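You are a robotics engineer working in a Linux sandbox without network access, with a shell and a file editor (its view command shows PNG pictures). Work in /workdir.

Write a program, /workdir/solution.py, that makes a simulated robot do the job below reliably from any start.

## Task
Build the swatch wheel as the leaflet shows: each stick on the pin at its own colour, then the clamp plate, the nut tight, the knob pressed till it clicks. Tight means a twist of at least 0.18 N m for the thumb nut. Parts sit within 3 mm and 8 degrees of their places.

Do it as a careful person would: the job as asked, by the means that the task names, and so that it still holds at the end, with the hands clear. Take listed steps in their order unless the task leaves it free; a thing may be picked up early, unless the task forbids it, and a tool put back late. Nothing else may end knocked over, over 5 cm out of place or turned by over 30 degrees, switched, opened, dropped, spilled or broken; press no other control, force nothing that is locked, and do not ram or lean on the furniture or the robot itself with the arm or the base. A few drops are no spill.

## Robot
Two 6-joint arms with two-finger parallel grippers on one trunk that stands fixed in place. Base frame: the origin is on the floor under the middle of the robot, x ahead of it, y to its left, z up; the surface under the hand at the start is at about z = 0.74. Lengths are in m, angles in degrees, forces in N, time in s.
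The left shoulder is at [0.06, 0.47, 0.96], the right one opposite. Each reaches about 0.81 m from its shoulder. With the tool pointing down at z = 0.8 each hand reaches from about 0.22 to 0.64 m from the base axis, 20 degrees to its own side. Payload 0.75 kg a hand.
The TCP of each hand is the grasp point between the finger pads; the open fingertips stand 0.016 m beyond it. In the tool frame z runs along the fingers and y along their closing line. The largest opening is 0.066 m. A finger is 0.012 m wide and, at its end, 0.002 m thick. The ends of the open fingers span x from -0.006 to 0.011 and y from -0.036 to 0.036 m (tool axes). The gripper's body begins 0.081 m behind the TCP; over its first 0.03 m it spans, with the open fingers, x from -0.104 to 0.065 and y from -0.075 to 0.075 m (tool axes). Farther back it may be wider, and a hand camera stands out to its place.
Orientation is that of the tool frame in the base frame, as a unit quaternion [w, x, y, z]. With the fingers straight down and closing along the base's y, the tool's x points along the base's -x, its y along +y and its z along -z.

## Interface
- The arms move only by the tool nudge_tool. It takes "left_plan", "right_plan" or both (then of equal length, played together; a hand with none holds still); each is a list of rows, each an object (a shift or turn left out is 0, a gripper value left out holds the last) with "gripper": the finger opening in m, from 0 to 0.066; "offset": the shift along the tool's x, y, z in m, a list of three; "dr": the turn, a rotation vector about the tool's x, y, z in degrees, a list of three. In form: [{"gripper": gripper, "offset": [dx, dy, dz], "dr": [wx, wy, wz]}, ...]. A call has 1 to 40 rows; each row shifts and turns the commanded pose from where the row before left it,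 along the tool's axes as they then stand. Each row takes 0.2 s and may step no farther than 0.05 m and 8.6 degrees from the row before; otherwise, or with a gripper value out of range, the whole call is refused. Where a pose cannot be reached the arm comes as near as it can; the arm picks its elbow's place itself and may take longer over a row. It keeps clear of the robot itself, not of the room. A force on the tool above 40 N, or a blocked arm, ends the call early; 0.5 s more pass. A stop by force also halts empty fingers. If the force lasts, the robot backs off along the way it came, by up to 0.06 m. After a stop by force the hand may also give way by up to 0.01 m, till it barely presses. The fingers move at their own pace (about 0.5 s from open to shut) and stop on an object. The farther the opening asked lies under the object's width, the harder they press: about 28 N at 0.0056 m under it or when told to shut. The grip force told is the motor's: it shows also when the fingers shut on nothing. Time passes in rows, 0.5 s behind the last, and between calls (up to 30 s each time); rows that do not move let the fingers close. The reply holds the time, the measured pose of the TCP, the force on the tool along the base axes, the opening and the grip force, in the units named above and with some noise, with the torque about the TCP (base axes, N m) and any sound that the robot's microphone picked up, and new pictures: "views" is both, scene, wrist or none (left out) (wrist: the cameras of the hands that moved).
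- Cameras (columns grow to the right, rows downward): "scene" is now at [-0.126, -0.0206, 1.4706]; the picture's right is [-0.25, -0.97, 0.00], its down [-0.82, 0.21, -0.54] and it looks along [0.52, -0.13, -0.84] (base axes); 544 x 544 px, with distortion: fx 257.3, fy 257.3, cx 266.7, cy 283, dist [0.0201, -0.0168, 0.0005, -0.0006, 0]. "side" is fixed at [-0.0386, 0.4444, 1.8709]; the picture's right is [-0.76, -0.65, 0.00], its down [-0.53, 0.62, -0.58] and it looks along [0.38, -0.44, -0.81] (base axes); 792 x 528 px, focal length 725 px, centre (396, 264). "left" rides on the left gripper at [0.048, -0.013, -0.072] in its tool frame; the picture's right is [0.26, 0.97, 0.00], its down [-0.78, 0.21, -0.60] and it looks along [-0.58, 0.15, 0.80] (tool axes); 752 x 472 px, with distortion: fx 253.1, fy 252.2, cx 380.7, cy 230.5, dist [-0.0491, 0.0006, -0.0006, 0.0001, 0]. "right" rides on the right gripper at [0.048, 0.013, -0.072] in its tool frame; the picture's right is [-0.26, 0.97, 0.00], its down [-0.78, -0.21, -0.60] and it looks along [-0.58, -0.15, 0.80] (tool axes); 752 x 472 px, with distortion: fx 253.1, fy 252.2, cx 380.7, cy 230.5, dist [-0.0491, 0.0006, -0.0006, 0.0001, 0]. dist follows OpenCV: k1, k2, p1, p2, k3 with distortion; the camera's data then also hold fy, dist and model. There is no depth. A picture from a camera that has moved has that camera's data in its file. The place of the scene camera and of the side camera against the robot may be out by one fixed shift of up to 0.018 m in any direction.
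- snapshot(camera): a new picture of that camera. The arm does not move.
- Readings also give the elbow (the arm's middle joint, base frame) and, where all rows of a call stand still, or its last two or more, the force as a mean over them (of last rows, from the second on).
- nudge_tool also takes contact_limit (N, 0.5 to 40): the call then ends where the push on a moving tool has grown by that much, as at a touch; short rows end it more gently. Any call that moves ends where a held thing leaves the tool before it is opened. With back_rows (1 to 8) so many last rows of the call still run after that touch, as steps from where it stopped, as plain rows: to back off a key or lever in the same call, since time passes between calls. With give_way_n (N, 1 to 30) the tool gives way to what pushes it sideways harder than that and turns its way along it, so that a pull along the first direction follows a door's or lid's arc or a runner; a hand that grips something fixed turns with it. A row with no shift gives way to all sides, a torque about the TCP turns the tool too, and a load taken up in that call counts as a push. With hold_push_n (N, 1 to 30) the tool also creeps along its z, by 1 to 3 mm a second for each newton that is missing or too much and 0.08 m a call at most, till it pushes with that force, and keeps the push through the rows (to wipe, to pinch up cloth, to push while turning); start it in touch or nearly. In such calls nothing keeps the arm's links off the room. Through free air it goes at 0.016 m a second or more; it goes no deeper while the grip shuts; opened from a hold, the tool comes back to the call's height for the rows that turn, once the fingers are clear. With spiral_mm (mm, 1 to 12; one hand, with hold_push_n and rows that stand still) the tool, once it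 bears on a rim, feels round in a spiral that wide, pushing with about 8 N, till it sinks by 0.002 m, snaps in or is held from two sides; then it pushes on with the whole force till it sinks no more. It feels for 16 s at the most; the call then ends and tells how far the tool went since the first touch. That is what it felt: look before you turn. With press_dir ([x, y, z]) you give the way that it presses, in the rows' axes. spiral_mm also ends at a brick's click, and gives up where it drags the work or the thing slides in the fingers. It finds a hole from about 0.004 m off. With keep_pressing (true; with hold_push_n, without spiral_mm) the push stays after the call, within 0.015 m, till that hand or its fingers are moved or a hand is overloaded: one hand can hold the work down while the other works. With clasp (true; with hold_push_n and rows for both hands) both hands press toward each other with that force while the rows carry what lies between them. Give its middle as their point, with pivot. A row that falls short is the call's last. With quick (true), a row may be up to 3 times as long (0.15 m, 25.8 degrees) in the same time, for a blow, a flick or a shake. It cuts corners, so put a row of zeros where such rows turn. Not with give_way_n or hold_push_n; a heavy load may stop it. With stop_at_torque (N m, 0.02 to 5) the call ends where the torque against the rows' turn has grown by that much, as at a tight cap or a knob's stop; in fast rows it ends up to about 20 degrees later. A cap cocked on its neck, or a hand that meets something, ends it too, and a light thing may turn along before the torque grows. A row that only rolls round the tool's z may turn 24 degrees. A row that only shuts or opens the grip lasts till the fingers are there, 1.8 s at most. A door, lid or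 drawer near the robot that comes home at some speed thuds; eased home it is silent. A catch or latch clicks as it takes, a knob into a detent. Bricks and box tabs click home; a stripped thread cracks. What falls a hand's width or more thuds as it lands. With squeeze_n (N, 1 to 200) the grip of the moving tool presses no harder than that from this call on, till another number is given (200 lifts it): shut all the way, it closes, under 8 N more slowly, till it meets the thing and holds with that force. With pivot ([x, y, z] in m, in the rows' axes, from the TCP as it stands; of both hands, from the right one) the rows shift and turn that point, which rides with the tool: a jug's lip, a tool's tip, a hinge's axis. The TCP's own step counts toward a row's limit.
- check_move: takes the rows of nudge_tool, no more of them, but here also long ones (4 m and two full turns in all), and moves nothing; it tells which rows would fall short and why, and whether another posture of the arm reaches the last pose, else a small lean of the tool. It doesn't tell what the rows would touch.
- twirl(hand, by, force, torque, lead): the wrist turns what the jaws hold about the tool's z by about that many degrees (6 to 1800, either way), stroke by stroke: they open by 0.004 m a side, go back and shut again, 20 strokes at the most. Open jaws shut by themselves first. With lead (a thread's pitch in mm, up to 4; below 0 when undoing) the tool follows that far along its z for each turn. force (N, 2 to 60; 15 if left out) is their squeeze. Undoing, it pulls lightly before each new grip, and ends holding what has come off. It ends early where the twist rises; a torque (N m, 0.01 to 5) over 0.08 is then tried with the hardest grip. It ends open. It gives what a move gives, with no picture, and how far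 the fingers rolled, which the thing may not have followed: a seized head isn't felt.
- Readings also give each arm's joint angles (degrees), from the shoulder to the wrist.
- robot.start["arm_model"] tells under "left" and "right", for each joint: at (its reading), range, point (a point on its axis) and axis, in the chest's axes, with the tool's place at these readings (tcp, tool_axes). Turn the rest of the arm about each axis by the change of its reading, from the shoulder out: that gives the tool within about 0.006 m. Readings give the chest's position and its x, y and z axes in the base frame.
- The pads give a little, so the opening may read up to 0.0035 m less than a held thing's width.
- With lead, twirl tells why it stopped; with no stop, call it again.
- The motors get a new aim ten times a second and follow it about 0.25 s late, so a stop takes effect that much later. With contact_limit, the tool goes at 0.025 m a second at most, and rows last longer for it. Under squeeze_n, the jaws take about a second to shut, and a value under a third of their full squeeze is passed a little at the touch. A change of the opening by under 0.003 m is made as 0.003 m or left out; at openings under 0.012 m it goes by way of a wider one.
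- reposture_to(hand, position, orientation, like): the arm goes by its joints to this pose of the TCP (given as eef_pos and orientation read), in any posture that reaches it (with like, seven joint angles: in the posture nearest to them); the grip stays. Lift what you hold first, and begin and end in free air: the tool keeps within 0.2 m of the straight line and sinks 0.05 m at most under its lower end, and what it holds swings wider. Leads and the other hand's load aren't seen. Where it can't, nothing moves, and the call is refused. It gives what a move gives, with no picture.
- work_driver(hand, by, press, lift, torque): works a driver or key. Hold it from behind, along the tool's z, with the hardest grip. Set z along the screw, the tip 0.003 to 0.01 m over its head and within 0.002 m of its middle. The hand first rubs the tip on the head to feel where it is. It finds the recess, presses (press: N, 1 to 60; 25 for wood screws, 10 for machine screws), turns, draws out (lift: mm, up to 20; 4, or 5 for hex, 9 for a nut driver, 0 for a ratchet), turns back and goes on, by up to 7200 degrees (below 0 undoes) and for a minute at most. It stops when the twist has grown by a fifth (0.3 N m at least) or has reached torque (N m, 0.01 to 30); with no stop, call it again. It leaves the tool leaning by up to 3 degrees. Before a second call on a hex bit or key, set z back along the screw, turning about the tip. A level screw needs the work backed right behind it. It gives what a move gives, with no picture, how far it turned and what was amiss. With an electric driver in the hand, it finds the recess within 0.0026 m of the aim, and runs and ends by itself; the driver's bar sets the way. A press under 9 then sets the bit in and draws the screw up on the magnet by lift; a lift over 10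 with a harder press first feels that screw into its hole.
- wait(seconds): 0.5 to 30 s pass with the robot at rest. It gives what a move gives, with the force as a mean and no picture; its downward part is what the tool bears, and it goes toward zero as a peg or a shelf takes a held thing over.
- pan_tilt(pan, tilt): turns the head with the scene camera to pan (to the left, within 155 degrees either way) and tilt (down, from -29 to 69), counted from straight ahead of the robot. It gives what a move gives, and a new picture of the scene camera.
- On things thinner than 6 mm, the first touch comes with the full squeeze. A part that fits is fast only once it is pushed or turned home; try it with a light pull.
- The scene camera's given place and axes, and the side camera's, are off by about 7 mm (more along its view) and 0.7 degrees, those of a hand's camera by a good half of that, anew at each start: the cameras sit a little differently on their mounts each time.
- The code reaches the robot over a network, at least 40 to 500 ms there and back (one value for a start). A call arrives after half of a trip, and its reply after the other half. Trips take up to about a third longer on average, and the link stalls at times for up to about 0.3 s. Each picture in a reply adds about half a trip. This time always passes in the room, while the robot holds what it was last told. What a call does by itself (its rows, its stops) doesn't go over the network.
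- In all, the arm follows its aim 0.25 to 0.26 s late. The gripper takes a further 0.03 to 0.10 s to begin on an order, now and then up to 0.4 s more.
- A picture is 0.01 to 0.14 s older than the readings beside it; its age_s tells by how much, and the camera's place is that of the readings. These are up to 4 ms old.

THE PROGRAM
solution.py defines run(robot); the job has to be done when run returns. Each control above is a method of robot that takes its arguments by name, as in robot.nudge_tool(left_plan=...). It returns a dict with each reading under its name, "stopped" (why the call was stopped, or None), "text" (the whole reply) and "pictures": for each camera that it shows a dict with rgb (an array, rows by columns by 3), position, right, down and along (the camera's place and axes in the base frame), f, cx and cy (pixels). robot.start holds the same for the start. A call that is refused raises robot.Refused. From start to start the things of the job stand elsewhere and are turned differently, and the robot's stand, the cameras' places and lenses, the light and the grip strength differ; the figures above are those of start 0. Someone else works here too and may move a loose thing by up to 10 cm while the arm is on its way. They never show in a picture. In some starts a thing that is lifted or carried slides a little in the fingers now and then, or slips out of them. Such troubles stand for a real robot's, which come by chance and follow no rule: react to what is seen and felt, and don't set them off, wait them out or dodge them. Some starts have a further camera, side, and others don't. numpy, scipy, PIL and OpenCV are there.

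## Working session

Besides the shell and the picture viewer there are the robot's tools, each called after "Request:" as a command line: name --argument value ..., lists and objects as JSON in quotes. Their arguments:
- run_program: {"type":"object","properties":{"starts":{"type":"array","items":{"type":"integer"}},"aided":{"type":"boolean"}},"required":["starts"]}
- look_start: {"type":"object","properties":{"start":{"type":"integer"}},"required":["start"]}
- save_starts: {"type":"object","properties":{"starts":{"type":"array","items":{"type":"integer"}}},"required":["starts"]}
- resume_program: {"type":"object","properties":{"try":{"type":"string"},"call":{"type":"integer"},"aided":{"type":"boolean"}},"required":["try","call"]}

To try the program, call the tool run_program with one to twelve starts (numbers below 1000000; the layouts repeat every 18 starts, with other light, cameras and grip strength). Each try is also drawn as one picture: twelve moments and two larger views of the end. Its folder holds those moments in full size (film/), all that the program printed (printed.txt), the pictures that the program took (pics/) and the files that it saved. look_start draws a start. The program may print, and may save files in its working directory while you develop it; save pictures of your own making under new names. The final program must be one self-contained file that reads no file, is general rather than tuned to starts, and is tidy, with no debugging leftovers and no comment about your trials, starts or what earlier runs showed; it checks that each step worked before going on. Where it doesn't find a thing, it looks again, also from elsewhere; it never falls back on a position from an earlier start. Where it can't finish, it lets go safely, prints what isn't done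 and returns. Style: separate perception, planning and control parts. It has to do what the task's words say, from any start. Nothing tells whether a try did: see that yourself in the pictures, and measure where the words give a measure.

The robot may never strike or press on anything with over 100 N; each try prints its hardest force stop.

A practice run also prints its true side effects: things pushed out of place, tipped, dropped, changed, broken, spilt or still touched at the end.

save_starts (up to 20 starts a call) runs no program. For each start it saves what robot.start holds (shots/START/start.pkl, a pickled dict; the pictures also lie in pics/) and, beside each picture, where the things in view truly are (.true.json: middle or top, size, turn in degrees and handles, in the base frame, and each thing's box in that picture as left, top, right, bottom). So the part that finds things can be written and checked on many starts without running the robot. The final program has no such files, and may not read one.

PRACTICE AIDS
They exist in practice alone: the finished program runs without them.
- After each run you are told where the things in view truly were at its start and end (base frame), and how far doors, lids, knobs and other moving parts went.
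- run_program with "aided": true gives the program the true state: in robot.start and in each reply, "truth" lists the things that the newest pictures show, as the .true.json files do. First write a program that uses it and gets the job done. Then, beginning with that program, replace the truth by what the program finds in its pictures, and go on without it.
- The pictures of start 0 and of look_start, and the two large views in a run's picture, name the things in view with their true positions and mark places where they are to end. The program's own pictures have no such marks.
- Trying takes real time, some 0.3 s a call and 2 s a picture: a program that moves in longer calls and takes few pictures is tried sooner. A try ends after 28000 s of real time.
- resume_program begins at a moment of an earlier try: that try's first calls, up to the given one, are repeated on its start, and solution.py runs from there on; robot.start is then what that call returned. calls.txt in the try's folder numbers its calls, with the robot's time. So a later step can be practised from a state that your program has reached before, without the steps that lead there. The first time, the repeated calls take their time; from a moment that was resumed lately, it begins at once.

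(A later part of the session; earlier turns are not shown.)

```bash
cd /workdir && cat src/c2_wheel.py src/c3_stick.py src/c4_round.py
```

```text
# ---- The wheel -----------------------------------------------------------------------

def wheel_outline(eye):
    """The borders of the coloured sectors, and the hub and rim where they cut across them."""
    floor, tops = [], []
    for middle in np.arange(0, 360, 36):
        arc = middle + np.linspace(-12.5, 12.5, 8)
        for side in (-1, 1):
            angle = middle + side * SECTOR_HALF
            floor.append(level_edges(polar(np.linspace(44, 66, 10) * MM, angle, SECTOR_FLOOR),
                                     polar(side, angle + 90)))
        floor += [round_edge(SECTOR_INNER, SECTOR_FLOOR, -1, arc), round_edge(SECTOR_OUTER, SECTOR_FLOOR, 1, arc)]
        tops += [round_edge(HUB_RADIUS, 0, -1, arc), round_edge(RIM_INNER, 0, 1, arc)]
    floor, tops = joined(floor), joined(tops)

    def sighted(points, z):
        return (points + (eye - points) * ((z - points[:, 2]) / (eye[2] - points[:, 2]))[:, None])[:, :2]

    over, under = norm(sighted(floor[0], 0)), sighted(tops[0], SECTOR_FLOOR)
    off_middle = np.abs((np.degrees(np.arctan2(under[:, 1], under[:, 0])) + 18) % 36 - 18)
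    on_colour = (norm(under) > SECTOR_INNER + MM) & (norm(under) < SECTOR_OUTER - MM) & (off_middle < SECTOR_HALF - 1.5)
    return joined([floor[:, (over > HUB_RADIUS + MM) & (over < RIM_INNER - MM)], tops[:, on_colour]])


def wheel_guesses(view, near, span, yaws, count=3):
    """The likeliest poses of the wheel about a place, from its ring of colours."""
    step = 3 * MM
    cells = int(SECTOR_OUTER / step)
    points, colours, seen = view.plan(near + UP * SECTOR_FLOOR, span + cells * step, step)
    picture = hue_and_light(colours)
    picture = (picture - np.float32([0, 0, 0, 0.3])) * seen[..., None]
    palette = hue_and_light(np.array(list(COLOURS.values())))
    palette -= palette.mean(0)
    x, y = np.mgrid[-cells:cells + 1, -cells:cells + 1] * step
    ring = (np.abs(np.hypot(x, y) - 54 * MM) < 12 * MM)[..., None]
    scores = []
    for yaw in yaws:
        sector = np.round((yaw - np.degrees(np.arctan2(y, x))) / 36).astype(int) % 10
        scores.append(cv2.matchTemplate(picture, palette[sector] * ring, cv2.TM_CCORR))
    scores = np.array(scores)
    return [flat(points[row + cells, column + cells] - UP * SECTOR_FLOOR, yaws[scores[:, row, column].argmax()])
            for row, column in peaks_of(scores.max(0), count, 3)]


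def stick_solid(t):
    """A stick's shaft and nail as convex solids."""
    def box(x0, x1, width, height):
        return apply(t, [(x, y, z) for x in (x0, x1) for y in (-width / 2, width / 2) for z in (0, height)])
    return [box(STICK_END, NAIL_START, STICK_WIDTH, STICK_THICKNESS), box(NAIL_START, NAIL_TIP, NAIL_WIDTH, 6 * MM)]


def drum_solid(t, radius, bottom, top):
    return apply(t, np.vstack([polar(radius, np.arange(0, 360, 20), z) for z in (bottom, top)]))


def wheel_load(t, fitted):
    """What hides parts of the wheel, given the names of the things on it."""
    solids = [stick_solid(t @ seat(name))[0] for name in fitted if name in COLOURS]
    if Plate.name in fitted:
        solids += Plate.solids(t @ shift(z=PLATE_SEAT)) + [drum_solid(t, NUT_RADIUS, PLATE_HEIGHT, POST_HEIGHT)]
    return solids


def fit_wheel(view, guess, fitted, tilt):
    t, doubt = guess, [0.01, 0.01, 0.015, tilt, tilt, 8]
    for reaches in ((8, 6, 4), (3, 2, 2)):
        fit = fit_outline(view.behind(*wheel_load(t, fitted)), view.white, 25, wheel_outline, t, doubt, reaches, guess)
        t = fit.pose
    return fit


def find_wheel(view, expected, fitted, tilt, known):
    """The wheel at or about a pose, or None; tilt is how far from level it may seem to be."""
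    def guess_groups():
        if known:
            yield [expected]
        for span, swing in ((0.02, 12), (0.13, 180))[not known:]:
            yaws = heading(expected[:3, 0]) + np.arange(-swing, swing + 1, 4)
            for lift in (0, -8 * MM, 8 * MM):
                yield wheel_guesses(view, np.r_[expected[:2, 3], HUB_HEIGHT + lift], span, yaws)

    best, most = None, 0.55
    for index, guesses in enumerate(guess_groups()):
        for guess in guesses:
            fit = fit_wheel(view, guess, fitted, tilt)
            merit = fit.support - 15 * max(abs(fit.pose[2, 3] - HUB_HEIGHT) - 5 * MM, 0)
            if merit > most and tilt_of(fit.pose) < 12 and fit.count >= 40 and sectors_match(view, fit.pose, fitted):
                best, most = fit, merit + 0.02
            if most > 0.82:
                return best
        if index and most > 0.68:
            break
    return best


def sectors_match(view, t, fitted):
    """Whether the colours lie as the pose has them; the outline alone also fits a sector further on."""
    clear, palette = view.behind(*wheel_load(t, fitted)), hue_and_light(np.array(list(COLOURS.values())))
    patch = polar(np.linspace(50, 64, 5)[:, None] * MM, np.linspace(-12, 12, 9), SECTOR_FLOOR).reshape(-1, 3)
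    misses = np.zeros(10)
    for index in range(10):
        points = apply(t @ turn(z=-36 * index), patch)
        seen = clear.sees(points)
        if seen.sum() >= 5:
            misses += np.roll(norm(palette - np.median(hue_and_light(view.colours(points))[seen], 0)), -index)
    return misses.argmin() == 0


# ---- The sticks ----------------------------------------------------------------------

def shaft_outline(eye, count=24):
    """The white shaft's sides and end, the nail's root, and the hole's rim where its wall does not show."""
    top, half, across = STICK_THICKNESS, STICK_WIDTH / 2, np.linspace(-4, 4, 8)
    end = top / 2 if eye[0] < STICK_END else top
    root = np.stack(np.broadcast_arrays(NAIL_START + 0.05 * across ** 2 * MM, across * MM, top), 1)
    edges = [straight_edge((STICK_END, -4 * MM, end), (STICK_END, 4 * MM, end), (1, 0, 0), 8),
             level_edges(root, polar(-1, -6 * across)),
             round_edge(STICK_HOLE, top, 1, heading(eye) + np.linspace(-95, 95, 12))]
    for side in (-1, 1):
        z = top / 2 if side * eye[1] > half else top
        edges.append(straight_edge((STICK_END + MM, side * half, z), (NAIL_START - 2 * MM, side * half, z),
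                                   (0, -side, 0), count))
    return joined(edges)


def stick_outline(eye):
    """The shaft and the almond of the nail."""
    x, y = np.array([(58, 8.7), (66, 8.3), (72, 6.8), (76, 5.0), (79, 3.1), (81, 1.1)]).T * MM
    almond = np.stack(np.broadcast_arrays(np.r_[x, x[::-1]], np.r_[y, -y[::-1]], STICK_THICKNESS), 1)
    return joined([shaft_outline(eye, 10), level_edges(almond, unit(np.cross(np.gradient(almond, axis=0), UP)))])


def nail_colour(view, t):
    """The name of the nail's colour, judged against the white of the shaft; None if it is hidden."""
    def median(x0, x1):
        points = apply(t, [(x, y, 4 * MM) for x in np.linspace(x0, x1, 8) for y in (-2.5 * MM, 0, 2.5 * MM)])
        seen = view.sees(points)
        return np.median(view.colours(points)[seen], 0) if seen.sum() >= 6 else None

    nail, shaft = median(NAIL_START + 5 * MM, NAIL_TIP - 9 * MM), median(20 * MM, NAIL_START - 4 * MM)
    if nail is None or shaft is None:
        return None
    misses = norm(hue_and_light(np.array(list(COLOURS.values()))) - hue_and_light(nail / shaft * 215))
    return list(COLOURS)[misses.argmin()] if misses.min() < 0.3 else None


def stick_guesses(view, colour, near, span, count=6):
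    """The likeliest poses about a place: a patch of the colour with a white strip leading away from it."""
    points, colours, seen = view.plan(near + UP * STICK_THICKNESS, span + 0.07, 1.5 * MM)
    likeness = np.exp(-(norm(hue_and_light(colours) - hue_and_light(np.array(COLOURS[colour]))) / 0.3) ** 2) * seen
    nail_middle, yaws, guesses = 65 * MM, np.arange(0, 360, 3), []
    strip = polar(np.linspace(20, 66, 12) * MM, yaws[:, None] + 180)
    for row, column in peaks_of(cv2.GaussianBlur(likeness, (0, 0), 3.0), 30, 4):
        for slide in polar(np.array([0, 3, 3, 3, 3]) * MM, np.array([0, 0, 90, 180, 270])):
            middle = points[row, column] + slide
            lines = [middle + strip + polar(aside * MM, yaws[:, None] + 90) for aside in (-9, -3, 3, 9)]
            left, left_in, right_in, right = (view.sample(view.white, view.project(line)) for line in lines)
            ridge = np.minimum(left_in, right_in) / (np.maximum(left, right) + 20)
            score = (np.clip(ridge - 0.9, 0, 0.4) * view.sees(lines[1])).mean(1)
            yaw = yaws[score.argmax()]
            place = middle - polar(nail_middle, yaw) - UP * STICK_THICKNESS
            if norm(place - near) < span + 0.01:
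                guesses.append((score.max() * likeness[row, column] ** 0.3, flat(place, yaw)))
    return [guess for score, guess in sorted(guesses, key=lambda pair: -pair[0])[:count] if score > 0.03]


class Stick:
    width, opening = STICK_WIDTH, 0.026
    solids = staticmethod(stick_solid)

    def __init__(self, colour):
        self.name = colour

    def __str__(self):
        return f"{self.name} stick"

    def find(self, view, near, span):
        """The stick with its hole within span of a place, or None."""
        best = None
        for guess in stick_guesses(view, self.name, near, span):
            fit = fit_outline(view, view.white, 12, shaft_outline, guess, [0.008, 0.005, 0.008, 1.5, 1.5, 6],
                              (8, 6, 4, 3, 2))
            whole = view.sees(apply(fit.pose, [(0, 0, 0), (NAIL_START + 0.01, 0, 0)])).all()
            good = whole and fit.count >= 25 and fit.support > (best.support if best else 0.6)
            if good and nail_colour(view, fit.pose) == self.name:
                best = fit
                if best.support > 0.85:
                    break
        return best

    @staticmethod
    def refit(view, guess, doubt=(0.004, 0.001, 0.0012, 1, 1.5, 1.5)):
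        """The stick near a pose that is fairly well known, against whatever background."""
        channel = view.hues * np.float32([1, 1, 1, 3])
        return fit_outline(view, channel, 0.02, stick_outline, guess, doubt, (6, 4, 3, 2, 2))


def stick_is_seated(view, wheel, stick):
    place = wheel @ seat(stick.name)
    fits = [stick.refit(view, place @ turn(z=yaw), (MM, MM, MM, 1, 1, 3)) for yaw in (0, -3.5, 3.5)]
    fit = max(fits, key=lambda fit: fit.count)
    move, rotation = difference(fit.pose, place)
    near = norm(move[:2]) < 2 * MM and abs(move[2]) < 2.5 * MM and norm(rotation) < 6.5
    return near and fit.count >= 28 and fit.support > 0.58 and nail_colour(view, fit.pose) == stick.name


# ---- The plate, the nut and the knob -------------------------------------------------

def ring_mean(image, inner, outer):
    """The mean over a ring about each cell; the radii are counted in cells."""
    radius = np.hypot(*np.mgrid[-int(outer):int(outer) + 1, -int(outer):int(outer) + 1])
    kernel = ((radius >= inner) & (radius <= outer)).astype(np.float32)
    return cv2.filter2D(image, -1, kernel / kernel.sum(), borderType=cv2.BORDER_REPLICATE)


def bore_score(colours, radius):
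    """How much each cell of a millimetre plan looks like a dark hole in an even disc, and that disc's colour."""
    light = np.log(colours.max(2) + 10)
    face = ring_mean(light, 5.5, radius - 2)
    spread = np.sqrt(np.maximum(ring_mean(light ** 2, 5.5, radius - 2) - face ** 2, 0))
    return np.minimum(face - ring_mean(light, 0, 2), 1.0) - 3 * spread, ring_mean(colours, 5.5, radius - 2)


def warmth(colours):
    return (colours[..., 0] - colours[..., 2]) / (colours[..., 0] + colours[..., 2] + 20)


class RoundPart:
    """What the three have in common. Each is sought in the level plane at its height sighted, and
    tried at each of its yaws; the fingertips may go down to its height grip_floor."""

    opening = 0.05

    def __str__(self):
        return self.name

    @staticmethod
    def channel(view):
        return view.hues

    def find(self, view, near, span):
        """The part, standing upright within span of a place, or None."""
        points, colours, seen = view.plan(near + UP * self.sighted, span + 0.025, MM)
        score = self.score(colours) * seen * (norm((points - near)[..., :2]) < span)
        best = None
        for row, column in peaks_of((score * (score > 0.15)).astype(np.float32), 4, 8):
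            ray = points[row, column] - view.eye
            for lift in (0, -5 * MM, 5 * MM, -10 * MM):
                guess = flat(points[row, column] + ray * lift / ray[2] - UP * self.sighted)
                fit = self.refit(view, guess, (0.005, 0.005, 0.005, 1.5, 1.5, 10))
                level = abs(fit.pose[2, 3] - near[2]) < 0.02
                if level and fit.count >= 20 and fit.support > (best.support if best else 0.6):
                    best = fit
                if best and best.support > 0.85:
                    return best
        return best

    def refit(self, view, guess, doubt=(0.002, 0.002, 0.002, 2, 2, 10)):
        channel = self.channel(view)
        fits = [fit_outline(view, channel, self.contrast, self.outline, guess @ turn(z=yaw), doubt, (6, 4, 3, 2, 2))
                for yaw in self.yaws]
        fit = max(fits, key=lambda fit: fit.count)
        return fit._replace(pose=fit.pose @ turn(z=-heading((inverse(guess) @ fit.pose)[:3, 0])))


class Plate(RoundPart):
    name, height, sighted, yaws = "clamp plate", PLATE_HEIGHT, PLATE_HEIGHT, (0,)
    contrast, width, grip_floor = 0.025, 2 * BOSS_RADIUS, PLATE_THICKNESS

    @staticmethod
    def solids(t):
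        return [drum_solid(t, PLATE_RADIUS, PLATE_THICKNESS / 2, PLATE_THICKNESS),
                drum_solid(t, BOSS_RADIUS, 0, PLATE_HEIGHT)]

    @staticmethod
    def channel(view):
        yellowness = np.log((view.rgb[..., 1] + 15) / (view.rgb[..., 2] + 15))
        return np.dstack([view.hues, 0.2 * yellowness])

    @staticmethod
    def score(colours):
        score, face = bore_score(colours, BOSS_RADIUS / MM)
        return score * np.clip(warmth(face) / 0.25, 0, 1)

    @staticmethod
    def outline(eye):
        return joined([round_edge(PLATE_RADIUS, PLATE_THICKNESS, 1, np.arange(0, 360, 6)),
                       round_edge(BOSS_RADIUS, PLATE_HEIGHT, 1, np.arange(0, 360, 15)),
                       round_edge(BORE, PLATE_HEIGHT, 1, np.arange(0, 360, 15))])


class Nut(RoundPart):
    name, height, sighted, yaws = "thumb nut", NUT_HEIGHT, NUT_HEIGHT, (0, 10, 20)
    contrast, width, grip_floor = 0.015, 2 * NUT_RADIUS, 0.0

    @staticmethod
    def solids(t):
        return [drum_solid(t, NUT_RADIUS + MM, 0, NUT_HEIGHT)]

    @staticmethod
    def score(colours):
        score, face = bore_score(colours, NUT_RADIUS / MM)
        return score * np.clip((0.35 - warmth(face)) / 0.1, 0, 1)

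    @staticmethod
    def outline(eye):
        flats = [level_edges(polar(NUT_RADIUS, angle) + polar(np.array([-2.2, 0, 2.2]) * MM, angle + 90, NUT_HEIGHT),
                             polar(1, angle)) for angle in range(0, 360, 30)]
        return joined(flats + [round_edge(BORE, NUT_HEIGHT, 1, np.arange(0, 360, 20))])


class Knob(RoundPart):
    name, height, sighted, yaws = "gem knob", KNOB_HEIGHT, KNOB_GIRDLE, (0, 15, 30)
    contrast, width, grip_floor = 15, 2 * KNOB_RADIUS, 6 * MM

    @staticmethod
    def solids(t):
        return [drum_solid(t, KNOB_RADIUS, 0, KNOB_HEIGHT)]

    @staticmethod
    def channel(view):
        return view.rgb[..., 0] - 1.25 * view.rgb[..., 1]

    @staticmethod
    def score(colours):
        red, green, blue = np.moveaxis(colours, -1, 0)
        magenta = ((red > 1.9 * green + 10) & (blue > 1.25 * green) & (red > 1.25 * blue)).astype(np.float32)
        return ring_mean(magenta, 0, 10) - 2 * ring_mean(magenta, 16, 20)

    @staticmethod
    def outline(eye):
        """The silhouette of the gem, but not where the stem shows under it."""
        def on_girdle(points):
            return points + (eye - points) * ((KNOB_GIRDLE - points[:, 2]) / (eye[2] - points[:, 2]))[:, None]

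        angles = np.arange(0, 360, 45)
        corners = np.vstack([polar(KNOB_RADIUS, angles, KNOB_GIRDLE), polar(KNOB_TOP_RADIUS, angles, KNOB_HEIGHT)])
        flattened = on_girdle(corners)
        order = cv2.convexHull(flattened[:, :2].astype(np.float32), returnPoints=False)[:, 0]
        edges = joined([straight_edge(0.8 * corners[a] + 0.2 * corners[b], 0.2 * corners[a] + 0.8 * corners[b],
                                      np.cross(UP, unit(flattened[b] - flattened[a])), 5)
                        for a, b in zip(order, np.roll(order, -1))])
        return edges[:, norm(on_girdle(edges[0]) - on_girdle(np.zeros((1, 3)))) > 0.8 * KNOB_STEM]


def height_on_post(view, wheel, part, heights):
    """How far over the hub a round part is seen to sit on the post, about one of some heights; or None."""
    fits = [part.refit(view, wheel @ shift(z=height), (MM / 2, MM / 2, 0.004, 1, 1, 10)) for height in heights]
    fit = max(fits, key=lambda fit: fit.count)
    place = inverse(wheel) @ fit.pose
    on_post = norm(place[:2, 3]) < 2 * MM and tilt_of(place) < 6
    return place[2, 3] if on_post and fit.count >= 20 and fit.support > 0.5 else None


def held_pose(view, part, tool, hold):
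    """A part's pose in the tool frame, sought near its last one as it may slide or tip between the pads; or None."""
    pads, best = shift(4 * MM, 0, 9 * MM), None
    for sink, slide, pitch in [(0, 0, 0)] + [(sink, slide, pitch) for pitch in (0, 8, -8, 18, -18, 30, -30)
                                             for slide in (0, 4, -4) for sink in (0, 4)][1:]:
        slipped = shift(slide * MM, 0, sink * MM) @ pads @ turn(y=pitch) @ inverse(pads)
        fit = part.refit(view, tool @ slipped @ hold)
        if best is None or fit.count > best.count + 3:
            best = fit
        if best.support > 0.72:
            break
    return inverse(tool) @ best.pose if best.count >= 14 and best.support > 0.55 else None
```

```bash
cd /workdir && cat src/d_kinematics.py src/e_arm.py
```

```text
# ======================================================================================
# Planning: what an arm can reach, and how
# ======================================================================================

class Kinematics:
    """Waist, shoulder, elbow, forearm roll, wrist pitch and wrist roll of one arm."""

    JOINTS = [0, 1, 3, 4, 5, 6]

    def __init__(self, start, side):
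        model = start["arm_model"][side]
        chest = pose(np.array(start["chest axes"]).T, start["chest position"])
        self.home = np.array(model["at"])[self.JOINTS]
        self.range = np.array(model["range"])[self.JOINTS]
        self.points = apply(chest, model["point"])[self.JOINTS]
        self.axes = unit(np.array(model["axis"])[self.JOINTS] @ chest[:3, :3].T)
        self.tool = chest @ pose(Rotation.from_matrix(np.array(model["tool_axes"]).T).as_matrix(), model["tcp"])
        self.shoulder = self.points[1]

    def _chain(self, q):
        rotations = Rotation.from_rotvec(self.axes * (q - self.home)[:, None], degrees=True).as_matrix()
        t, axes, points = np.eye(4), [], []
        for axis, point, rotation in zip(self.axes, self.points, rotations):
            axes.append(t[:3, :3] @ axis)
            points.append(apply(t, point))
            t = t @ pose(rotation, point - rotation @ point)
        t = t @ self.tool
        return t, np.hstack([np.cross(axes, t[:3, 3] - np.array(points)), axes]).T

    def forward(self, q):
        return self._chain(q)[0]

    def solve(self, target, seed):
        """The joint angles nearest to seed that give the pose, or None."""
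        q = np.array(seed, float)
        for _ in range(30):
            t, jacobian = self._chain(q)
            move, rotation = difference(target, t)
            error = np.r_[move, np.radians(rotation)]
            if np.abs(error).max() < 1e-6:
                return q
            step = np.degrees(np.linalg.solve(jacobian.T @ jacobian + 1e-6 * np.eye(6), jacobian.T @ error))
            q += step * min(1.0, 25.0 / np.abs(step).max())
        return None

    def posture(self, target):
        """The elbow-up posture for a pose, or None."""
        waist = self.bearing(target[:3, 3] - 0.2 * target[:3, 2]) - self.bearing(self.points[5])
        seed = np.array([self.home[0] + waist * np.sign(self.axes[0, 2]), 35.0, 75.0, 0.0, 70.0, 0.0])
        seed[5] = rotvec(inverse(self.forward(seed)) @ target)[2] * np.sign(self.axes[5] @ self.tool[:3, 2])
        q = self.solve(target, seed)
        if q is not None:
            q[5] = wrap(q[5])
        return q

    def bearing(self, point):
        return heading(point - self.shoulder)

    def room(self, target):
        """How far the posture for a pose stays inside the joints' useful ranges; the wrist's roll needs least."""
        q = self.posture(target)
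        if q is None:
            return -90.0
        low = np.maximum(self.range[:, 0], [-175, -30, 27, -75, 16, -175])
        high = np.minimum(self.range[:, 1], [175, 70, 135, 75, 126, 175])
        return float((np.minimum(q - low, high - q) * [1, 1, 1, 1, 1, 4]).min())


def fingers_down(position, yaw):
    """A tool pose with its x axis, the camera's side, toward yaw."""
    return flat(position, yaw) @ turn(x=180)


def leaning(t, toward, lean):
    """The pose tipped about its origin, so that the fingertips swing toward a heading."""
    return displaced(t, 0, polar(lean, toward - 90))


TRAVEL_HEIGHT = TABLE + 0.135
HOVER = 0.04
BENCH = 0.31            # at this x the wheel is clear of the robot and the boards, and both hands reach it upright
STICK_GRIP = 23 * MM    # from a stick's hole to where it is held
STROKE = 300            # how far the wrist turns the nut with one grip
# Where a hole is tried, one place after another, about where its peg is thought to be.
SEEKING = polar(np.array([0, 0, 0, 0.9, 0.9, 0.9, 0.9, 0.9, 0.9, 1.7, 1.7, 1.7, 1.7]) * MM, 137.5 * np.arange(13))
PAD = shift(-4 * MM, 0, -16 * MM)       # from the middle of the fingertips' ends to the TCP
NUT_HOLD = shift(z=0.016) @ turn(x=180)     # the nut in the tool frame, while it is turned


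def headroom(arm, t):
    return min(arm.room(t), arm.room(raised(t, HOVER)))


def roomiest(arm, candidates, enough=7.0):
    """The first pose that leaves the joints enough room, there and above it; else the roomiest, or None."""
    best, most = None, 0.0
    for t in candidates:
        room = headroom(arm, t)
        if room >= enough:
            return t
        if room > most:
            best, most = t, room
    return best


def overhead(arm, t):
    """The pose lifted to the travel height, and drawn in as far as that needs."""
    lifted = raised(t, max(TRAVEL_HEIGHT - t[2, 3], 0))
    inward = polar(-1, arm.kin.bearing(t[:3, 3]))
    drawn = [displaced(lifted, inward * distance) for distance in (0, 0.015, 0.03, 0.05)]
    return max(drawn, key=lambda t: min(round(arm.room(t) / 3), 5))


def parking(arm):
    return fingers_down([0.35, 0.46 * arm.sign, TRAVEL_HEIGHT + 0.02], 180)


def viewpoint(arm, spot, distance, swivel=0.0):
    """A tool pose from which the camera sees a spot clear of the fingers."""
    bearing = arm.kin.bearing(spot)
    sight = arm.mount[:3, 3] + distance * unit(np.array([-0.2, 0.05 * arm.sign, 1.0]))
    poses = (leaning(fingers_down(spot, bearing + 180 + swivel), bearing, lean) @ shift(*-sight)
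             for lean in (0, 8, 16, 24, 32, 40, -10, -20))
    return roomiest(arm, (raised(t, max(TRAVEL_HEIGHT - t[2, 3], 0)) for t in poses), 5)


def search_spots(near):
    """Places all over the table's reachable part, the nearest first."""
    spots = [np.array([x, y, BOARD]) for x in (0.26, 0.38, 0.5, 0.61) for y in np.arange(-0.5, 0.51, 0.2)]
    return sorted(spots, key=lambda spot: norm(spot - near))


def supply_spots(part):
    """Where the search for a part begins: the sticks are laid out in front of the round parts."""
    return [np.array([0.485 if isinstance(part, Stick) else 0.6, y, BOARD + 4 * MM]) for y in (-0.24, -0.4, 0.18, 0.34)]


def stick_grip(stick, lean=0.0, twist=0.0):
    """Across the shaft, with the camera over the hole and the fingertips a little under the underside."""
    tips = stick @ shift(STICK_GRIP, 0, (5 * np.sin(np.radians(lean)) - 6) * MM)
    return tips @ turn(z=twist) @ turn(y=180 + lean) @ PAD


def round_grip(part, place, toward, lean, swivel=0.0):
    """From above with the part's axis through the TCP, the fingertips swung toward a heading."""
    middle = place + UP * (part.grip_floor + 7 * MM)
    depth = 16 * MM - (4.5 * MM - 9 * MM * np.sin(np.radians(lean))) / np.cos(np.radians(lean))
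    return leaning(fingers_down(middle, toward + 180 + swivel), toward, lean) @ shift(z=-depth)


def grip_for(arm, part, t):
    """How an arm takes a part that lies at a pose, or None if it cannot."""
    if isinstance(part, Stick):
        stick = flat(t[:3, 3], heading(t[:3, 0])) if tilt_of(t) < 6 else t
        return roomiest(arm, (stick_grip(stick, lean, twist)
                              for lean in range(0, 25, 3) for twist in (0, 3, -3, 6, -6, 8, -8)))
    return roomiest(arm, (round_grip(part, t[:3, 3], arm.kin.bearing(t[:3, 3]), lean) for lean in range(0, 40, 3)))


def expected_hold(part, grip, t):
    """A part's pose in the tool frame once the closing fingers have lined it up."""
    hold = inverse(grip) @ t
    if isinstance(part, Stick):
        along = hold[:3, 0]
        hold = pose(rot([0, np.degrees(np.arctan2(-along[2], along[0])), 0]), hold[:3, 3])
    hold[1, 3] = 0.0
    return hold


def drag_goal(wheel, place):
    """From between the boards the wheel is first drawn nearly straight back."""
    back, aside = wheel[0, 3] - place[0], place[1] - wheel[1, 3]
    return np.array([place[0], wheel[1, 3] + (np.clip(aside, -back / 4, back / 4) if back > 0.06 else aside), wheel[2, 3]])


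def handle_of(fitted):
    """What the wheel is moved by: the height of the grip over the hub, and the width there."""
    if Nut.name in fitted:
        return NUT_SEAT + 0.017, Nut.width
    return (0.031, Plate.width) if Plate.name in fitted else (0.027, 2 * POST_RADIUS)


def post_grip(arm, wheel, height, goal):
    """Across the post so that a finger pushes it toward the goal, as nearly as the reach allows."""
    middle = wheel[:3, 3] + UP * height
    bearing = arm.kin.bearing(middle)
    aside = (heading(goal - middle) - bearing) % 180 - 90
    ways = [(bearing + share * aside, lean) for share in (1, 0.75, 0.5, 0) for lean in range(0, 45, 4)]
    return roomiest(arm, (leaning(fingers_down(middle, toward + 180), toward, lean) @ shift(-3.5 * MM)
                          for toward, lean in ways + [(bearing, lean) for lean in (48, 52, 56)]), 5)


def drag_route(arm, move):
    """Tool poses along a level line, as far as they can be reached."""
    route = []
    for share in np.linspace(0, 1, int(norm(move) / 0.012) + 2)[1:]:
        t = displaced(arm.pose, move * share * [1, 1, 0])
        if arm.room(t) < 2 and len(route) > 2:
            break
        route.append(t)
    return route


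def upright_holds(arm, place, hold):
    """Tool poses that hold a part upright at a place, the handiest first."""
    yaw = arm.kin.bearing(place) + 180 - heading(inverse(hold)[:3, 0])
    return [flat(place, yaw + swivel) @ inverse(hold) for swivel in (0, 25, -25, 50, -50, 80, -80, 110, -110)]


def threading_pose(arm, wheel, part, hold):
    """The tool pose that holds a part on the tip of its pin or post, or None.

    Where the reach is short, a stick is held with its nail raised, or a little aside.
    """
    if not isinstance(part, Stick):
        return roomiest(arm, upright_holds(arm, wheel[:3, 3] + UP * POST_HEIGHT, hold))
    tip = wheel @ seat(part.name) @ shift(z=PIN_HEIGHT)
    return roomiest(arm, (tip @ turn(z=twist) @ turn(y=-pitch) @ inverse(hold)
                          for pitch in (0, 3, 6, 9) for twist in (0, 2, -2, 4, -4)))


def turning_grip(arm, wheel, height):
    """Straight down about the nut at a height, with the wrist wound back for a stroke."""
    return flat(wheel[:3, 3] + UP * height, arm.kin.bearing(wheel[:3, 3]) + 180 + STROKE / 2) @ inverse(NUT_HOLD)


def pressing_pose(arm, wheel):
    """With the shut fingertips on the knob's top."""
    top = wheel[:3, 3] + UP * (KNOB_SEAT + KNOB_HEIGHT)
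    return fingers_down(top, arm.kin.bearing(top) + 180) @ PAD


def room_for(tasks, wheel):
    """The least room that the arms have for threading parts onto the wheel; a task is an arm, a part and its hold."""
    poses = ((arm, threading_pose(arm, wheel, part, hold)) for arm, part, hold in tasks)
    return min(-1.0 if t is None else headroom(arm, t) for arm, t in poses)


def bench_place(tasks, wheel):
    """A place for the wheel, other than where it stands, that suits the tasks."""
    places = [flat([BENCH, y * MM, wheel[2, 3]], heading(wheel[:3, 0])) for y in (0, 10, -10, 25, -25, 55, -55)]
    places = [place for place in places if norm((place - wheel)[:2, 3]) > 0.01]
    return max(places, key=lambda place: min(room_for(tasks, place), 7))[:3, 3]


# ======================================================================================
# Control: one arm with its hand and camera
# ======================================================================================

class Mishap(Exception):
    """A step went wrong in a way that another attempt may mend."""


class Refusal(Mishap):
    """The robot did not take a call, and nothing moved."""


class Arm:
    """Moves are given as true tool poses.

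    The joints stick within a dead band, so each command leads its goal by what the joints
    trail in that direction. The readings are turned against the truth by a few degrees;
    that skew is measured from what the camera sees.
    """

    TRAIL = np.array([[-0.1, -2.6, -0.7, -0.2, -0.2, -0.25], [0.1, -0.45, 0.0, 0.25, 0.15, 0.25]])
    DRIFT = np.array([0.15, 0.9, 0.4, 0.3, 0.3, 0.3])
    RUN_UP = np.array([0.6, 0.9, 1.3, 0.9, -1.6, 1.2])

    def __init__(self, robot, side):
        self.robot, self.side, self.sign = robot, side, 1 if side == "left" else -1
        self.held, self.hold, self.heard_click = None, None, False
        self.kin = Kinematics(robot.start, side)
        self.skew, self.skew_doubt = np.zeros(3), 5.0
        self.gain, self.trail = 1.0, self.TRAIL.copy()
        self._read(robot.start)
        self.aim = self.reading
        self.mount = inverse(self.reading) @ camera_pose(robot.start["pictures"][side])

    # ---- Readings

    def _read(self, reply):
        self.reading = quaternion_pose(reply[self.side + "_eef_pos"], reply[self.side + "_orientation"])
        angles = np.array(reply[self.side + "_joint angles"])[self.kin.JOINTS]
        q = self.kin.solve(self.reading, angles)
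        self.q = q if q is not None and np.abs(q - angles).max() < 3 else angles
        self.gap = reply[self.side + "_finger_gap"]
        self.squeeze = reply[self.side + "_grasp_force"]
        self.push = -np.dot(reply[self.side + "_force"], self.reading[:3, 2])
        self.twist = -np.dot(reply[self.side + "_ft_torque"], self.reading[:3, 2])

    def _skew_at(self, position):
        return rot([0, 0, self.kin.bearing(position)]) @ self.skew

    @property
    def pose(self):
        return displaced(self.reading, 0, self._skew_at(self.reading[:3, 3]))

    def as_read(self, t):
        return displaced(t, 0, -self._skew_at(t[:3, 3]))

    def level_by(self, fit):
        """Corrects the skew by a thing that is known to stand level, and gives that thing's pose anew."""
        in_tool = inverse(self.pose) @ fit.pose
        self.skew += rot([0, 0, -self.kin.bearing(self.reading[:3, 3])]) @ rotvec(righting(fit.pose[:3, 2]))
        if fit.count >= 200:
            self.skew_doubt = 0.15
        t = self.pose @ in_tool
        return flat(t[:3, 3], heading(t[:3, 0]))

    def room(self, t):
        return self.kin.room(self.as_read(t))

    def call(self, name, **arguments):
        try:
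            reply = getattr(self.robot, name)(**arguments)
        except self.robot.Refused as refusal:
            raise Refusal(f"{name} was refused: {refusal}") from None
        if self.side + "_eef_pos" in reply:
            self._read(reply)
        if reply["stopped"] or "out of reach" in reply["text"]:
            self.aim = self.reading
        self.heard_click |= any(sound in str(reply.get("heard")) for sound in ("snap", "click"))
        return reply

    def picture(self):
        return self.call("snapshot", camera=self.side)["pictures"][self.side]

    def look(self):
        t = self.pose
        view = View(self.picture(), t @ self.mount, self.gain)
        return view.behind(*(apply(t, solid) for solid in finger_solids(self.gap)))

    def as_now(self, view):
        """The latest view, placed by the skew as it has been corrected since."""
        return view.placed(self.pose @ self.mount)

    # ---- Moves

    def _joints_for(self, t):
        q = self.kin.posture(self.as_read(t))
        if q is None or (q < self.kin.range[:, 0]).any() or (q > self.kin.range[:, 1]).any():
            raise Mishap("a place is out of reach")
        return q

    def _line(self, start, end, step):
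        """Postures that take the tool straight from one posture to another."""
        a, b = self.kin.forward(start), self.kin.forward(end)
        rolled = self.kin.forward(np.r_[end[:5], start[5]])
        swing = abs(end[5] - start[5]) + norm(difference(rolled, a)[1])
        count = int(np.ceil(max(norm(b[:3, 3] - a[:3, 3]) / step, swing / 8.0, 1)))
        path = []
        for share in np.arange(1, count) / count:
            q = start + share * (end - start)
            straight = self.kin.solve(pose(self.kin.forward(q)[:3, :3], a[:3, 3] + share * (b - a)[:3, 3]), q)
            path.append(q if straight is None else straight)
        return path + [end]

    def _rows(self, commands):
        rows = []
        for command in commands:
            move, rotation = difference(command, self.aim)
            count = int(np.ceil(max(norm(move) / 0.049, norm(rotation) / 8.5, 1)))
            for _ in range(count):
                before, self.aim = self.aim, displaced(self.aim, move / count, rotation / count)
                step = inverse(before) @ self.aim
                rows.append({"offset": step[:3, 3].tolist(), "dr": rotvec(step).tolist()})
        return rows

    def send(self, rows, **options):
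        for first in range(0, len(rows), 40):
            reply = self.call("nudge_tool", **{self.side + "_plan": rows[first:first + 40]}, **options)
            if reply["stopped"]:
                raise Mishap(reply["stopped"])
        return reply

    def _drive(self, path, gap=None):
        """Runs through postures; where a joint turns about, its slack is taken up first."""
        q, commands = self.q, []
        commanded = self.kin.solve(self.aim, q)
        lead = self.trail.mean(0) if commanded is None else commanded - q
        for goal in path:
            step = goal - q
            needed = np.where(np.abs(step) > 0.03, np.where(step > 0, self.trail[1], self.trail[0]), lead)
            if not commands and np.abs(needed - lead).max() > 0.5:
                commands.append(q + lead + 0.85 * (needed - lead))
            q, lead = goal, needed
            commands.append(q + lead)
        limits = self.kin.range + [0.05, -0.05]
        rows = self._rows([self.kin.forward(np.clip(c, limits[:, 0], limits[:, 1])) for c in commands])
        if gap is not None:
            rows[0]["gripper"] = gap
        return self.send(rows + [{}])

    def _path(self, targets, step):
        path = [self.q]
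        for target in targets:
            path += self._line(path[-1], self._joints_for(target), step)
        return path[1:]

    def move(self, *targets, step=0.04, gap=None):
        """Goes straight from target to target."""
        return self._drive(self._path(targets, step), gap)

    def nudge(self, move, step=0.004, **options):
        """Shifts the command as it stands, so that the joints stay loaded as they are."""
        count = int(np.ceil(norm(move) / step))
        return self.send(self._rows([displaced(self.aim, move * k / count) for k in range(1, count + 1)]) + [{}],
                         **options)

    def lower(self, target, point=(0, 0, 0), push=5 * MM):
        """Comes down the last of the way in steps, and tells how far short it stayed; push limits the pressing."""
        allowed = self.miss(target, point)[2] + push
        for share in (0.7, 1.0, 1.0):
            height = self.miss(target, point)[2]
            step = min(max(share * height, height - 3 * MM), allowed)
            if height < MM or step < 0.5 * MM:
                break
            self.nudge(-UP * step)
            allowed -= step
        return self.miss(target, point)[2]

    def feel_down(self, target, point):
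        """Comes down in short steps to a height, or till it touches lightly."""
        free, height = max(self.push, 2.5), self.miss(target, point)[2]
        for _ in range(10):
            self.nudge(-UP * 1.8 * MM)
            before, height = height, self.miss(target, point)[2]
            if height < 0.5 * MM or (before - height < MM and self.push > free + 2.5):
                break

    def press(self, most):
        """Pushes down harder step by step, till a click is heard or the force is reached."""
        for _ in range(16):
            if self.heard_click or self.push > most:
                break
            self.nudge(-UP * 2.5 * MM)
        self.send(self._rows([self.kin.forward(self.q + self.trail.mean(0))]))

    def roll(self, angle, **options):
        """Turns the wrist alone, clockwise as seen from above; tells whether it went all the way."""
        aim, start, count = self.aim, self.q[5], int(np.ceil(max(abs(angle), 1) / 24))
        self.aim = aim @ turn(z=angle)
        rows = [{"dr": [0, 0, angle / count]}] * count + [{}]
        stopped = self.call("nudge_tool", **{self.side + "_plan": rows}, **options)["stopped"]
        if stopped:
            self.send(self._rows([aim @ turn(z=self.q[5] - start)]))
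        return not stopped

    def rise(self, height):
        self.move(raised(self.pose, height), step=0.015)

    def fly(self, target):
        """Goes up to the travel height, and over to above the target."""
        move, rotation = difference(target, self.pose)
        if norm(move[:2]) < 0.025 and norm(rotation) < 12 and self.pose[2, 3] > target[2, 3] - 0.01:
            return
        if self.pose[2, 3] < TRAVEL_HEIGHT - 0.01:
            self.move(raised(self.pose, min(0.03, TRAVEL_HEIGHT - self.pose[2, 3])), overhead(self, self.pose))
        self.swing(overhead(self, target))

    def swing(self, target):
        """Goes by the joints through free air; this also makes the commanded pose known exactly."""
        q = self._joints_for(target)
        command = self.kin.forward(q + self.trail[(q > self.q).astype(int), np.arange(6)])
        x, y, z, w = Rotation.from_matrix(command[:3, :3]).as_quat()
        try:
            reply = self.call("reposture_to", hand=self.side, position=command[:3, 3].tolist(),
                              orientation=[w, x, y, z], like=np.insert(q, 2, 0.0).tolist())
        except Refusal:
            self.move(target)
            return
        if reply["stopped"]:
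            raise Mishap(reply["stopped"])
        self.aim = command

    def arrive(self, target, via=(), gap=None, step=0.04):
        """Comes to a pose with each joint from its own fixed side, which makes the end repeatable."""
        goal = self._joints_for(target)
        start = goal - self.RUN_UP
        start[5] = np.clip(start[5], *self.kin.range[5])
        path = self._path(via, step)
        path += self._line(path[-1] if path else self.q, start - 0.2 * self.RUN_UP * [1, 1, 1, 1, 1, 0], step)
        self._drive(path + [start, start + 0.4 * self.RUN_UP, start + 0.75 * self.RUN_UP, goal], gap)
        used = (self.RUN_UP > 0).astype(int), np.arange(6)
        change = self.trail[used] - self.TRAIL[used] + 0.3 * np.clip(goal - self.q, -0.6, 0.6)
        self.trail[used] = self.TRAIL[used] + np.clip(change, -self.DRIFT, self.DRIFT)

    def miss(self, target, point=(0, 0, 0)):
        """How far a point of the tool is from where it would be at the target."""
        return apply(self.pose, point) - apply(target, point)

    def settle(self, target, within, point=(0, 0, 0), tries=5, **options):
        """Arrives again and again, till a point of the tool is that near its place sideways."""
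        for _ in range(tries):
            self.arrive(target, **options)
            options = {}
            miss = self.miss(target, point)
            if norm(miss[:2]) < within and abs(miss[2]) < within + MM:
                break

    # ---- Fingers

    def open(self, gap):
        self.held = None
        for _ in range(4):
            self.send([{"gripper": gap}])
            if abs(self.gap - gap) < 2 * MM:
                return
        raise Mishap("the fingers do not open")

    def close(self):
        self.send([{"gripper": 0.0}], squeeze_n=200)
        for _ in range(3):
            if self.squeeze < 10:
                self.send([{}])

    def ease_grip(self):
        self.send([{}], squeeze_n=5)

    def grips(self, width):
        return -4.5 * MM < self.gap - width < 2.5 * MM and self.squeeze > 10
```

```bash
cd /workdir && cat src/f_bench.py
```

```text
# ======================================================================================
# Control: finding, taking and moving things
# ======================================================================================

STICKS = [Stick(colour) for colour in COLOURS]
PLATE, NUT, KNOB = Plate(), Nut(), Knob()
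PARTS = STICKS + [PLATE, NUT, KNOB]


class Bench:
    """Both arms, and what is known of the things on the table. One arm works while the other is parked."""

    def __init__(self, robot):
        self.robot = robot
        self.arms = [Arm(robot, side) for side in ("left", "right")]
        self.working = None
        self.wheel = flat([0.56, 0.0, HUB_HEIGHT])
        self.wheel_known = False
        self.fitted = []        # the names of the parts on the wheel
        self.lying = {}         # the poses of the loose parts, as last seen
        self.hints = {}         # where to begin the search for a part that has gone astray

    def other(self, arm):
        return self.arms[1 - self.arms.index(arm)]

    def holder(self, part):
        return next((arm for arm in self.arms if arm.held is part), None)

    def nearer_arm(self, point):
        return min(self.arms, key=lambda arm: norm(point - arm.kin.shoulder))

    def travel(self, arm, target):
        if target is None:
            raise Mishap("a place is out of reach")
        if self.working is self.other(arm):
            self.working.fly(parking(self.working))
        self.working = arm
        arm.fly(target)

    def calibrate(self):
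        """Measures each camera's place on its hand and the colour of its light, over the bare table."""
        for arm in sorted(self.arms, key=lambda arm: -arm.sign * arm.pose[1, 3]):
            nominal, mounts = arm.mount, [true_mount(self.robot.start["pictures"][arm.side], arm.mount, arm.gap)]
            arm.open(WIDE_OPEN)
            for y, yaw in ((0.33, 90), (0.4, 120), (0.3, 60)):
                arm.swing(fingers_down([0.33, y * arm.sign, 0.86], yaw * arm.sign))
                picture = arm.picture()
                mounts.append(true_mount(picture, nominal, arm.gap))
                if mounts[-1] is not None:
                    break
            arm.mount = ([nominal] + [mount for mount in mounts if mount is not None])[-1]
            arm.gain = white_balance(picture, arm.pose @ arm.mount)
            arm.fly(parking(arm))

    # ---- The wheel

    def sight_wheel(self, arm, view):
        """Brings the wheel's pose up to date from a view; tells whether it was seen."""
        if arm.held:
            view = view.behind(*arm.held.solids(arm.pose @ arm.hold))
        fit = find_wheel(view, self.wheel, self.fitted, arm.skew_doubt, self.wheel_known)
        self.wheel_known = fit is not None
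        if self.wheel_known:
            self.wheel = arm.level_by(fit)
        return self.wheel_known

    def locate_wheel(self, arm=None):
        """Looks at the wheel with an arm's camera, and searches for it if it is not where it was."""
        for index, spot in enumerate([self.wheel[:3, 3]] + search_spots(self.wheel[:3, 3])):
            spot = np.r_[spot[:2], self.wheel[2, 3]]
            looker = arm if arm and index == 0 else self.nearer_arm(spot)
            target = viewpoint(looker, spot, 0.21)
            if target is not None:
                self.travel(looker, target)
                self.wheel = flat(spot, heading(self.wheel[:3, 0]))
                if self.sight_wheel(looker, looker.look()):
                    return
        raise Mishap("the wheel is nowhere to be seen")

    def see_wheel(self, arm, view=None):
        """Looks at the wheel from where the arm stands, and else from elsewhere; tells whether it had stayed put."""
        before = self.wheel
        if not self.sight_wheel(arm, view or arm.look()):
            self.locate_wheel(arm)
            return False
        move, rotation = difference(self.wheel, before)
        return norm(move[:2]) < 0.012 and abs(rotation[2]) < 8

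    def views_of_wheel(self, arm):
        """Views that show the wheel: from where the arm stands, then from side after side."""
        for swivel in (None, 0, 90, -90):
            if swivel is not None:
                target = viewpoint(arm, self.wheel[:3, 3], 0.19, swivel)
                if target is None:
                    continue
                self.travel(arm, target)
            view = arm.look()
            if self.sight_wheel(arm, view):
                yield arm.as_now(view)
            elif swivel is not None:
                self.locate_wheel(arm)

    def move_wheel(self, goal):
        """Draws the wheel by its post toward a place; slowly if it carries anything."""
        height, width = handle_of(self.fitted)
        first = self.nearer_arm(self.wheel[:3, 3])
        arms = [arm for arm in (first, self.other(first))
                if not arm.held and post_grip(arm, self.wheel, height, goal) is not None]
        if not arms:
            raise Mishap("the wheel stands out of reach")
        arm = arms[0]
        grip = post_grip(arm, self.wheel, height, goal)
        self.travel(arm, grip)
        arm.move(raised(grip, HOVER + 0.005), gap=0.05)
        if not self.see_wheel(arm) or (grip := post_grip(arm, self.wheel, height, goal)) is None:
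            return
        arm.move(raised(grip, HOVER), gap=width + 0.024)
        arm.move(grip, step=0.015)
        arm.close()
        if arm.grips(width):
            start, wheel, route = arm.pose, self.wheel, drag_route(arm, goal - self.wheel[:3, 3])
            try:
                arm.move(*route, step=0.004 if self.fitted else 0.013)
                arm.nudge(-0.6 * arm.miss(route[-1]) * [1, 1, 0])
            finally:
                self.wheel, self.wheel_known = displaced(wheel, arm.miss(start) * [1, 1, 0]), False
        arm.open(width + 0.024)
        arm.rise(HOVER + 0.005)
        arm.open(WIDE_OPEN)
        self.see_wheel(arm)

    def present_wheel(self, tasks):
        """Sees to it that the wheel stands clear, and where the arms have room for the tasks."""
        for moves in range(9):
            if not self.wheel_known:
                self.locate_wheel()
            enough = 4 if moves < 6 and not self.fitted else 0
            clear = self.fitted or -0.012 < self.wheel[0, 3] - BENCH < 0.04
            if clear and room_for(tasks, self.wheel) > enough:
                return
            self.move_wheel(drag_goal(self.wheel, bench_place(tasks, self.wheel)))
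        raise Mishap("the wheel cannot be brought within reach")

    # ---- Loose parts

    def is_loose(self, part, t):
        """False for what is drawn on the leaflet behind the work, or is one of the sticks on their pins."""
        seats = [self.wheel @ seat(name) for name in self.fitted if name in COLOURS and isinstance(part, Stick)]
        taken = any(norm(s[:2, 3] - t[:2, 3]) < 0.012 and norm(difference(s, t)[1]) < 15 for s in seats)
        return not taken and t[0, 3] < 0.69 and TABLE - 0.015 < t[2, 3] < HUB_HEIGHT + 0.04

    def sight(self, part, view, near, span):
        """Notes where a loose part lies if a view shows it; tells whether it does."""
        levels = [near[2]] + ([HUB_HEIGHT + 3 * MM] if norm((near - self.wheel[:3, 3])[:2]) < span + 0.06 else [])
        for level in levels:
            fit = part.find(view, np.r_[near[:2], level], span)
            if fit and self.is_loose(part, fit.pose):
                self.lying[part] = fit.pose
                return True
        return False

    def locate(self, part):
        """Looks from place after place till the part is found, and notes other parts on the way."""
        first = [self.hints[part]] if part in self.hints else supply_spots(part)
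        for swivel in (0, 70):
            for spot in first + search_spots(np.mean(first, 0)):
                if part in self.lying:
                    return
                arm = self.nearer_arm(spot)
                target = viewpoint(arm, spot, 0.22, swivel * arm.sign)
                if target is None:
                    continue
                self.travel(arm, target)
                view = arm.look()
                for sought in PARTS:
                    if sought not in self.lying and sought.name not in self.fitted and not self.holder(sought):
                        self.sight(sought, view, spot, 0.15)
        if part not in self.lying:
            raise Mishap(f"the {part} is nowhere to be seen")

    def forget(self, part, place):
        self.lying.pop(part, None)
        self.hints[part] = np.r_[place[:2], BOARD]

    def taker(self, part):
        """The arm that is to take a part."""
        self.locate(part)
        first = self.nearer_arm(self.lying[part][:3, 3])
        for arm in (first, self.other(first)):
            if grip_for(arm, part, self.lying[part]) is not None:
                return arm
        self.forget(part, self.lying[part][:3, 3])
        raise Mishap(f"the {part} lies out of reach")

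    def approach(self, arm, part):
        """Hovers over a part till it is seen where the hand expects it, and gives the grip."""
        for _ in range(4):
            place = self.lying[part][:3, 3]
            grip = grip_for(arm, part, self.lying[part])
            self.travel(arm, grip)
            arm.arrive(raised(grip, HOVER), gap=WIDE_OPEN)
            view = arm.look()
            if not (self.sight(part, view, place, 0.03) or self.sight(part, view, place, 0.13)):
                break
            anew = grip_for(arm, part, self.lying[part])
            if anew is not None and norm(anew[:3, 3] - grip[:3, 3]) < 0.015 and norm(difference(anew, grip)[1]) < 12:
                return anew
        self.forget(part, place)
        raise Mishap(f"the {part} is not where it was")

    def take(self, arm, part):
        grip = self.approach(arm, part)
        lying = self.lying[part]
        arm.settle(raised(grip, 0.018), 1.6 * MM, tries=3, gap=part.opening)
        arm.lower(grip, push=3 * MM)
        arm.close()
        if not arm.grips(part.width):
            arm.open(part.opening)
            arm.rise(HOVER)
            raise Mishap(f"the fingers missed the {part}")
        arm.held, arm.hold = part, expected_hold(part, arm.pose, lying)
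        self.forget(part, lying[:3, 3])
        arm.rise(0.03)
        self.check_hold(arm, arm.look())

    def check_hold(self, arm, view):
        """Measures anew how the part sits in the fingers, where it may have slid or tipped."""
        part = arm.held
        if not arm.grips(part.width):
            raise Mishap(f"the {part} has slipped out")
        hold = held_pose(view, part, arm.pose, arm.hold)
        if hold is not None:
            arm.hold = hold
        return hold is not None

    def set_down(self, arm):
        """Lays what the hand holds on a free spot of the table, close to its arm."""
        part = arm.held
        others = np.array([t[:3, 3] for t in self.lying.values()] + [self.wheel[:3, 3]])
        spots = [np.array([x, y * arm.sign, TABLE]) for x, y in ((0.37, 0.27), (0.36, 0.36), (0.28, 0.24))]
        spot = max(spots, key=lambda spot: min(norm((others - spot)[:, :2]).min(), 0.08))
        target = roomiest(arm, upright_holds(arm, spot, arm.hold))
        self.travel(arm, target)
        arm.arrive(raised(target, 0.015))
        arm.lower(raised(target, -4 * MM), push=3 * MM)
        self.lying[part] = arm.pose @ arm.hold
        arm.open(part.opening)
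        arm.rise(HOVER)
```

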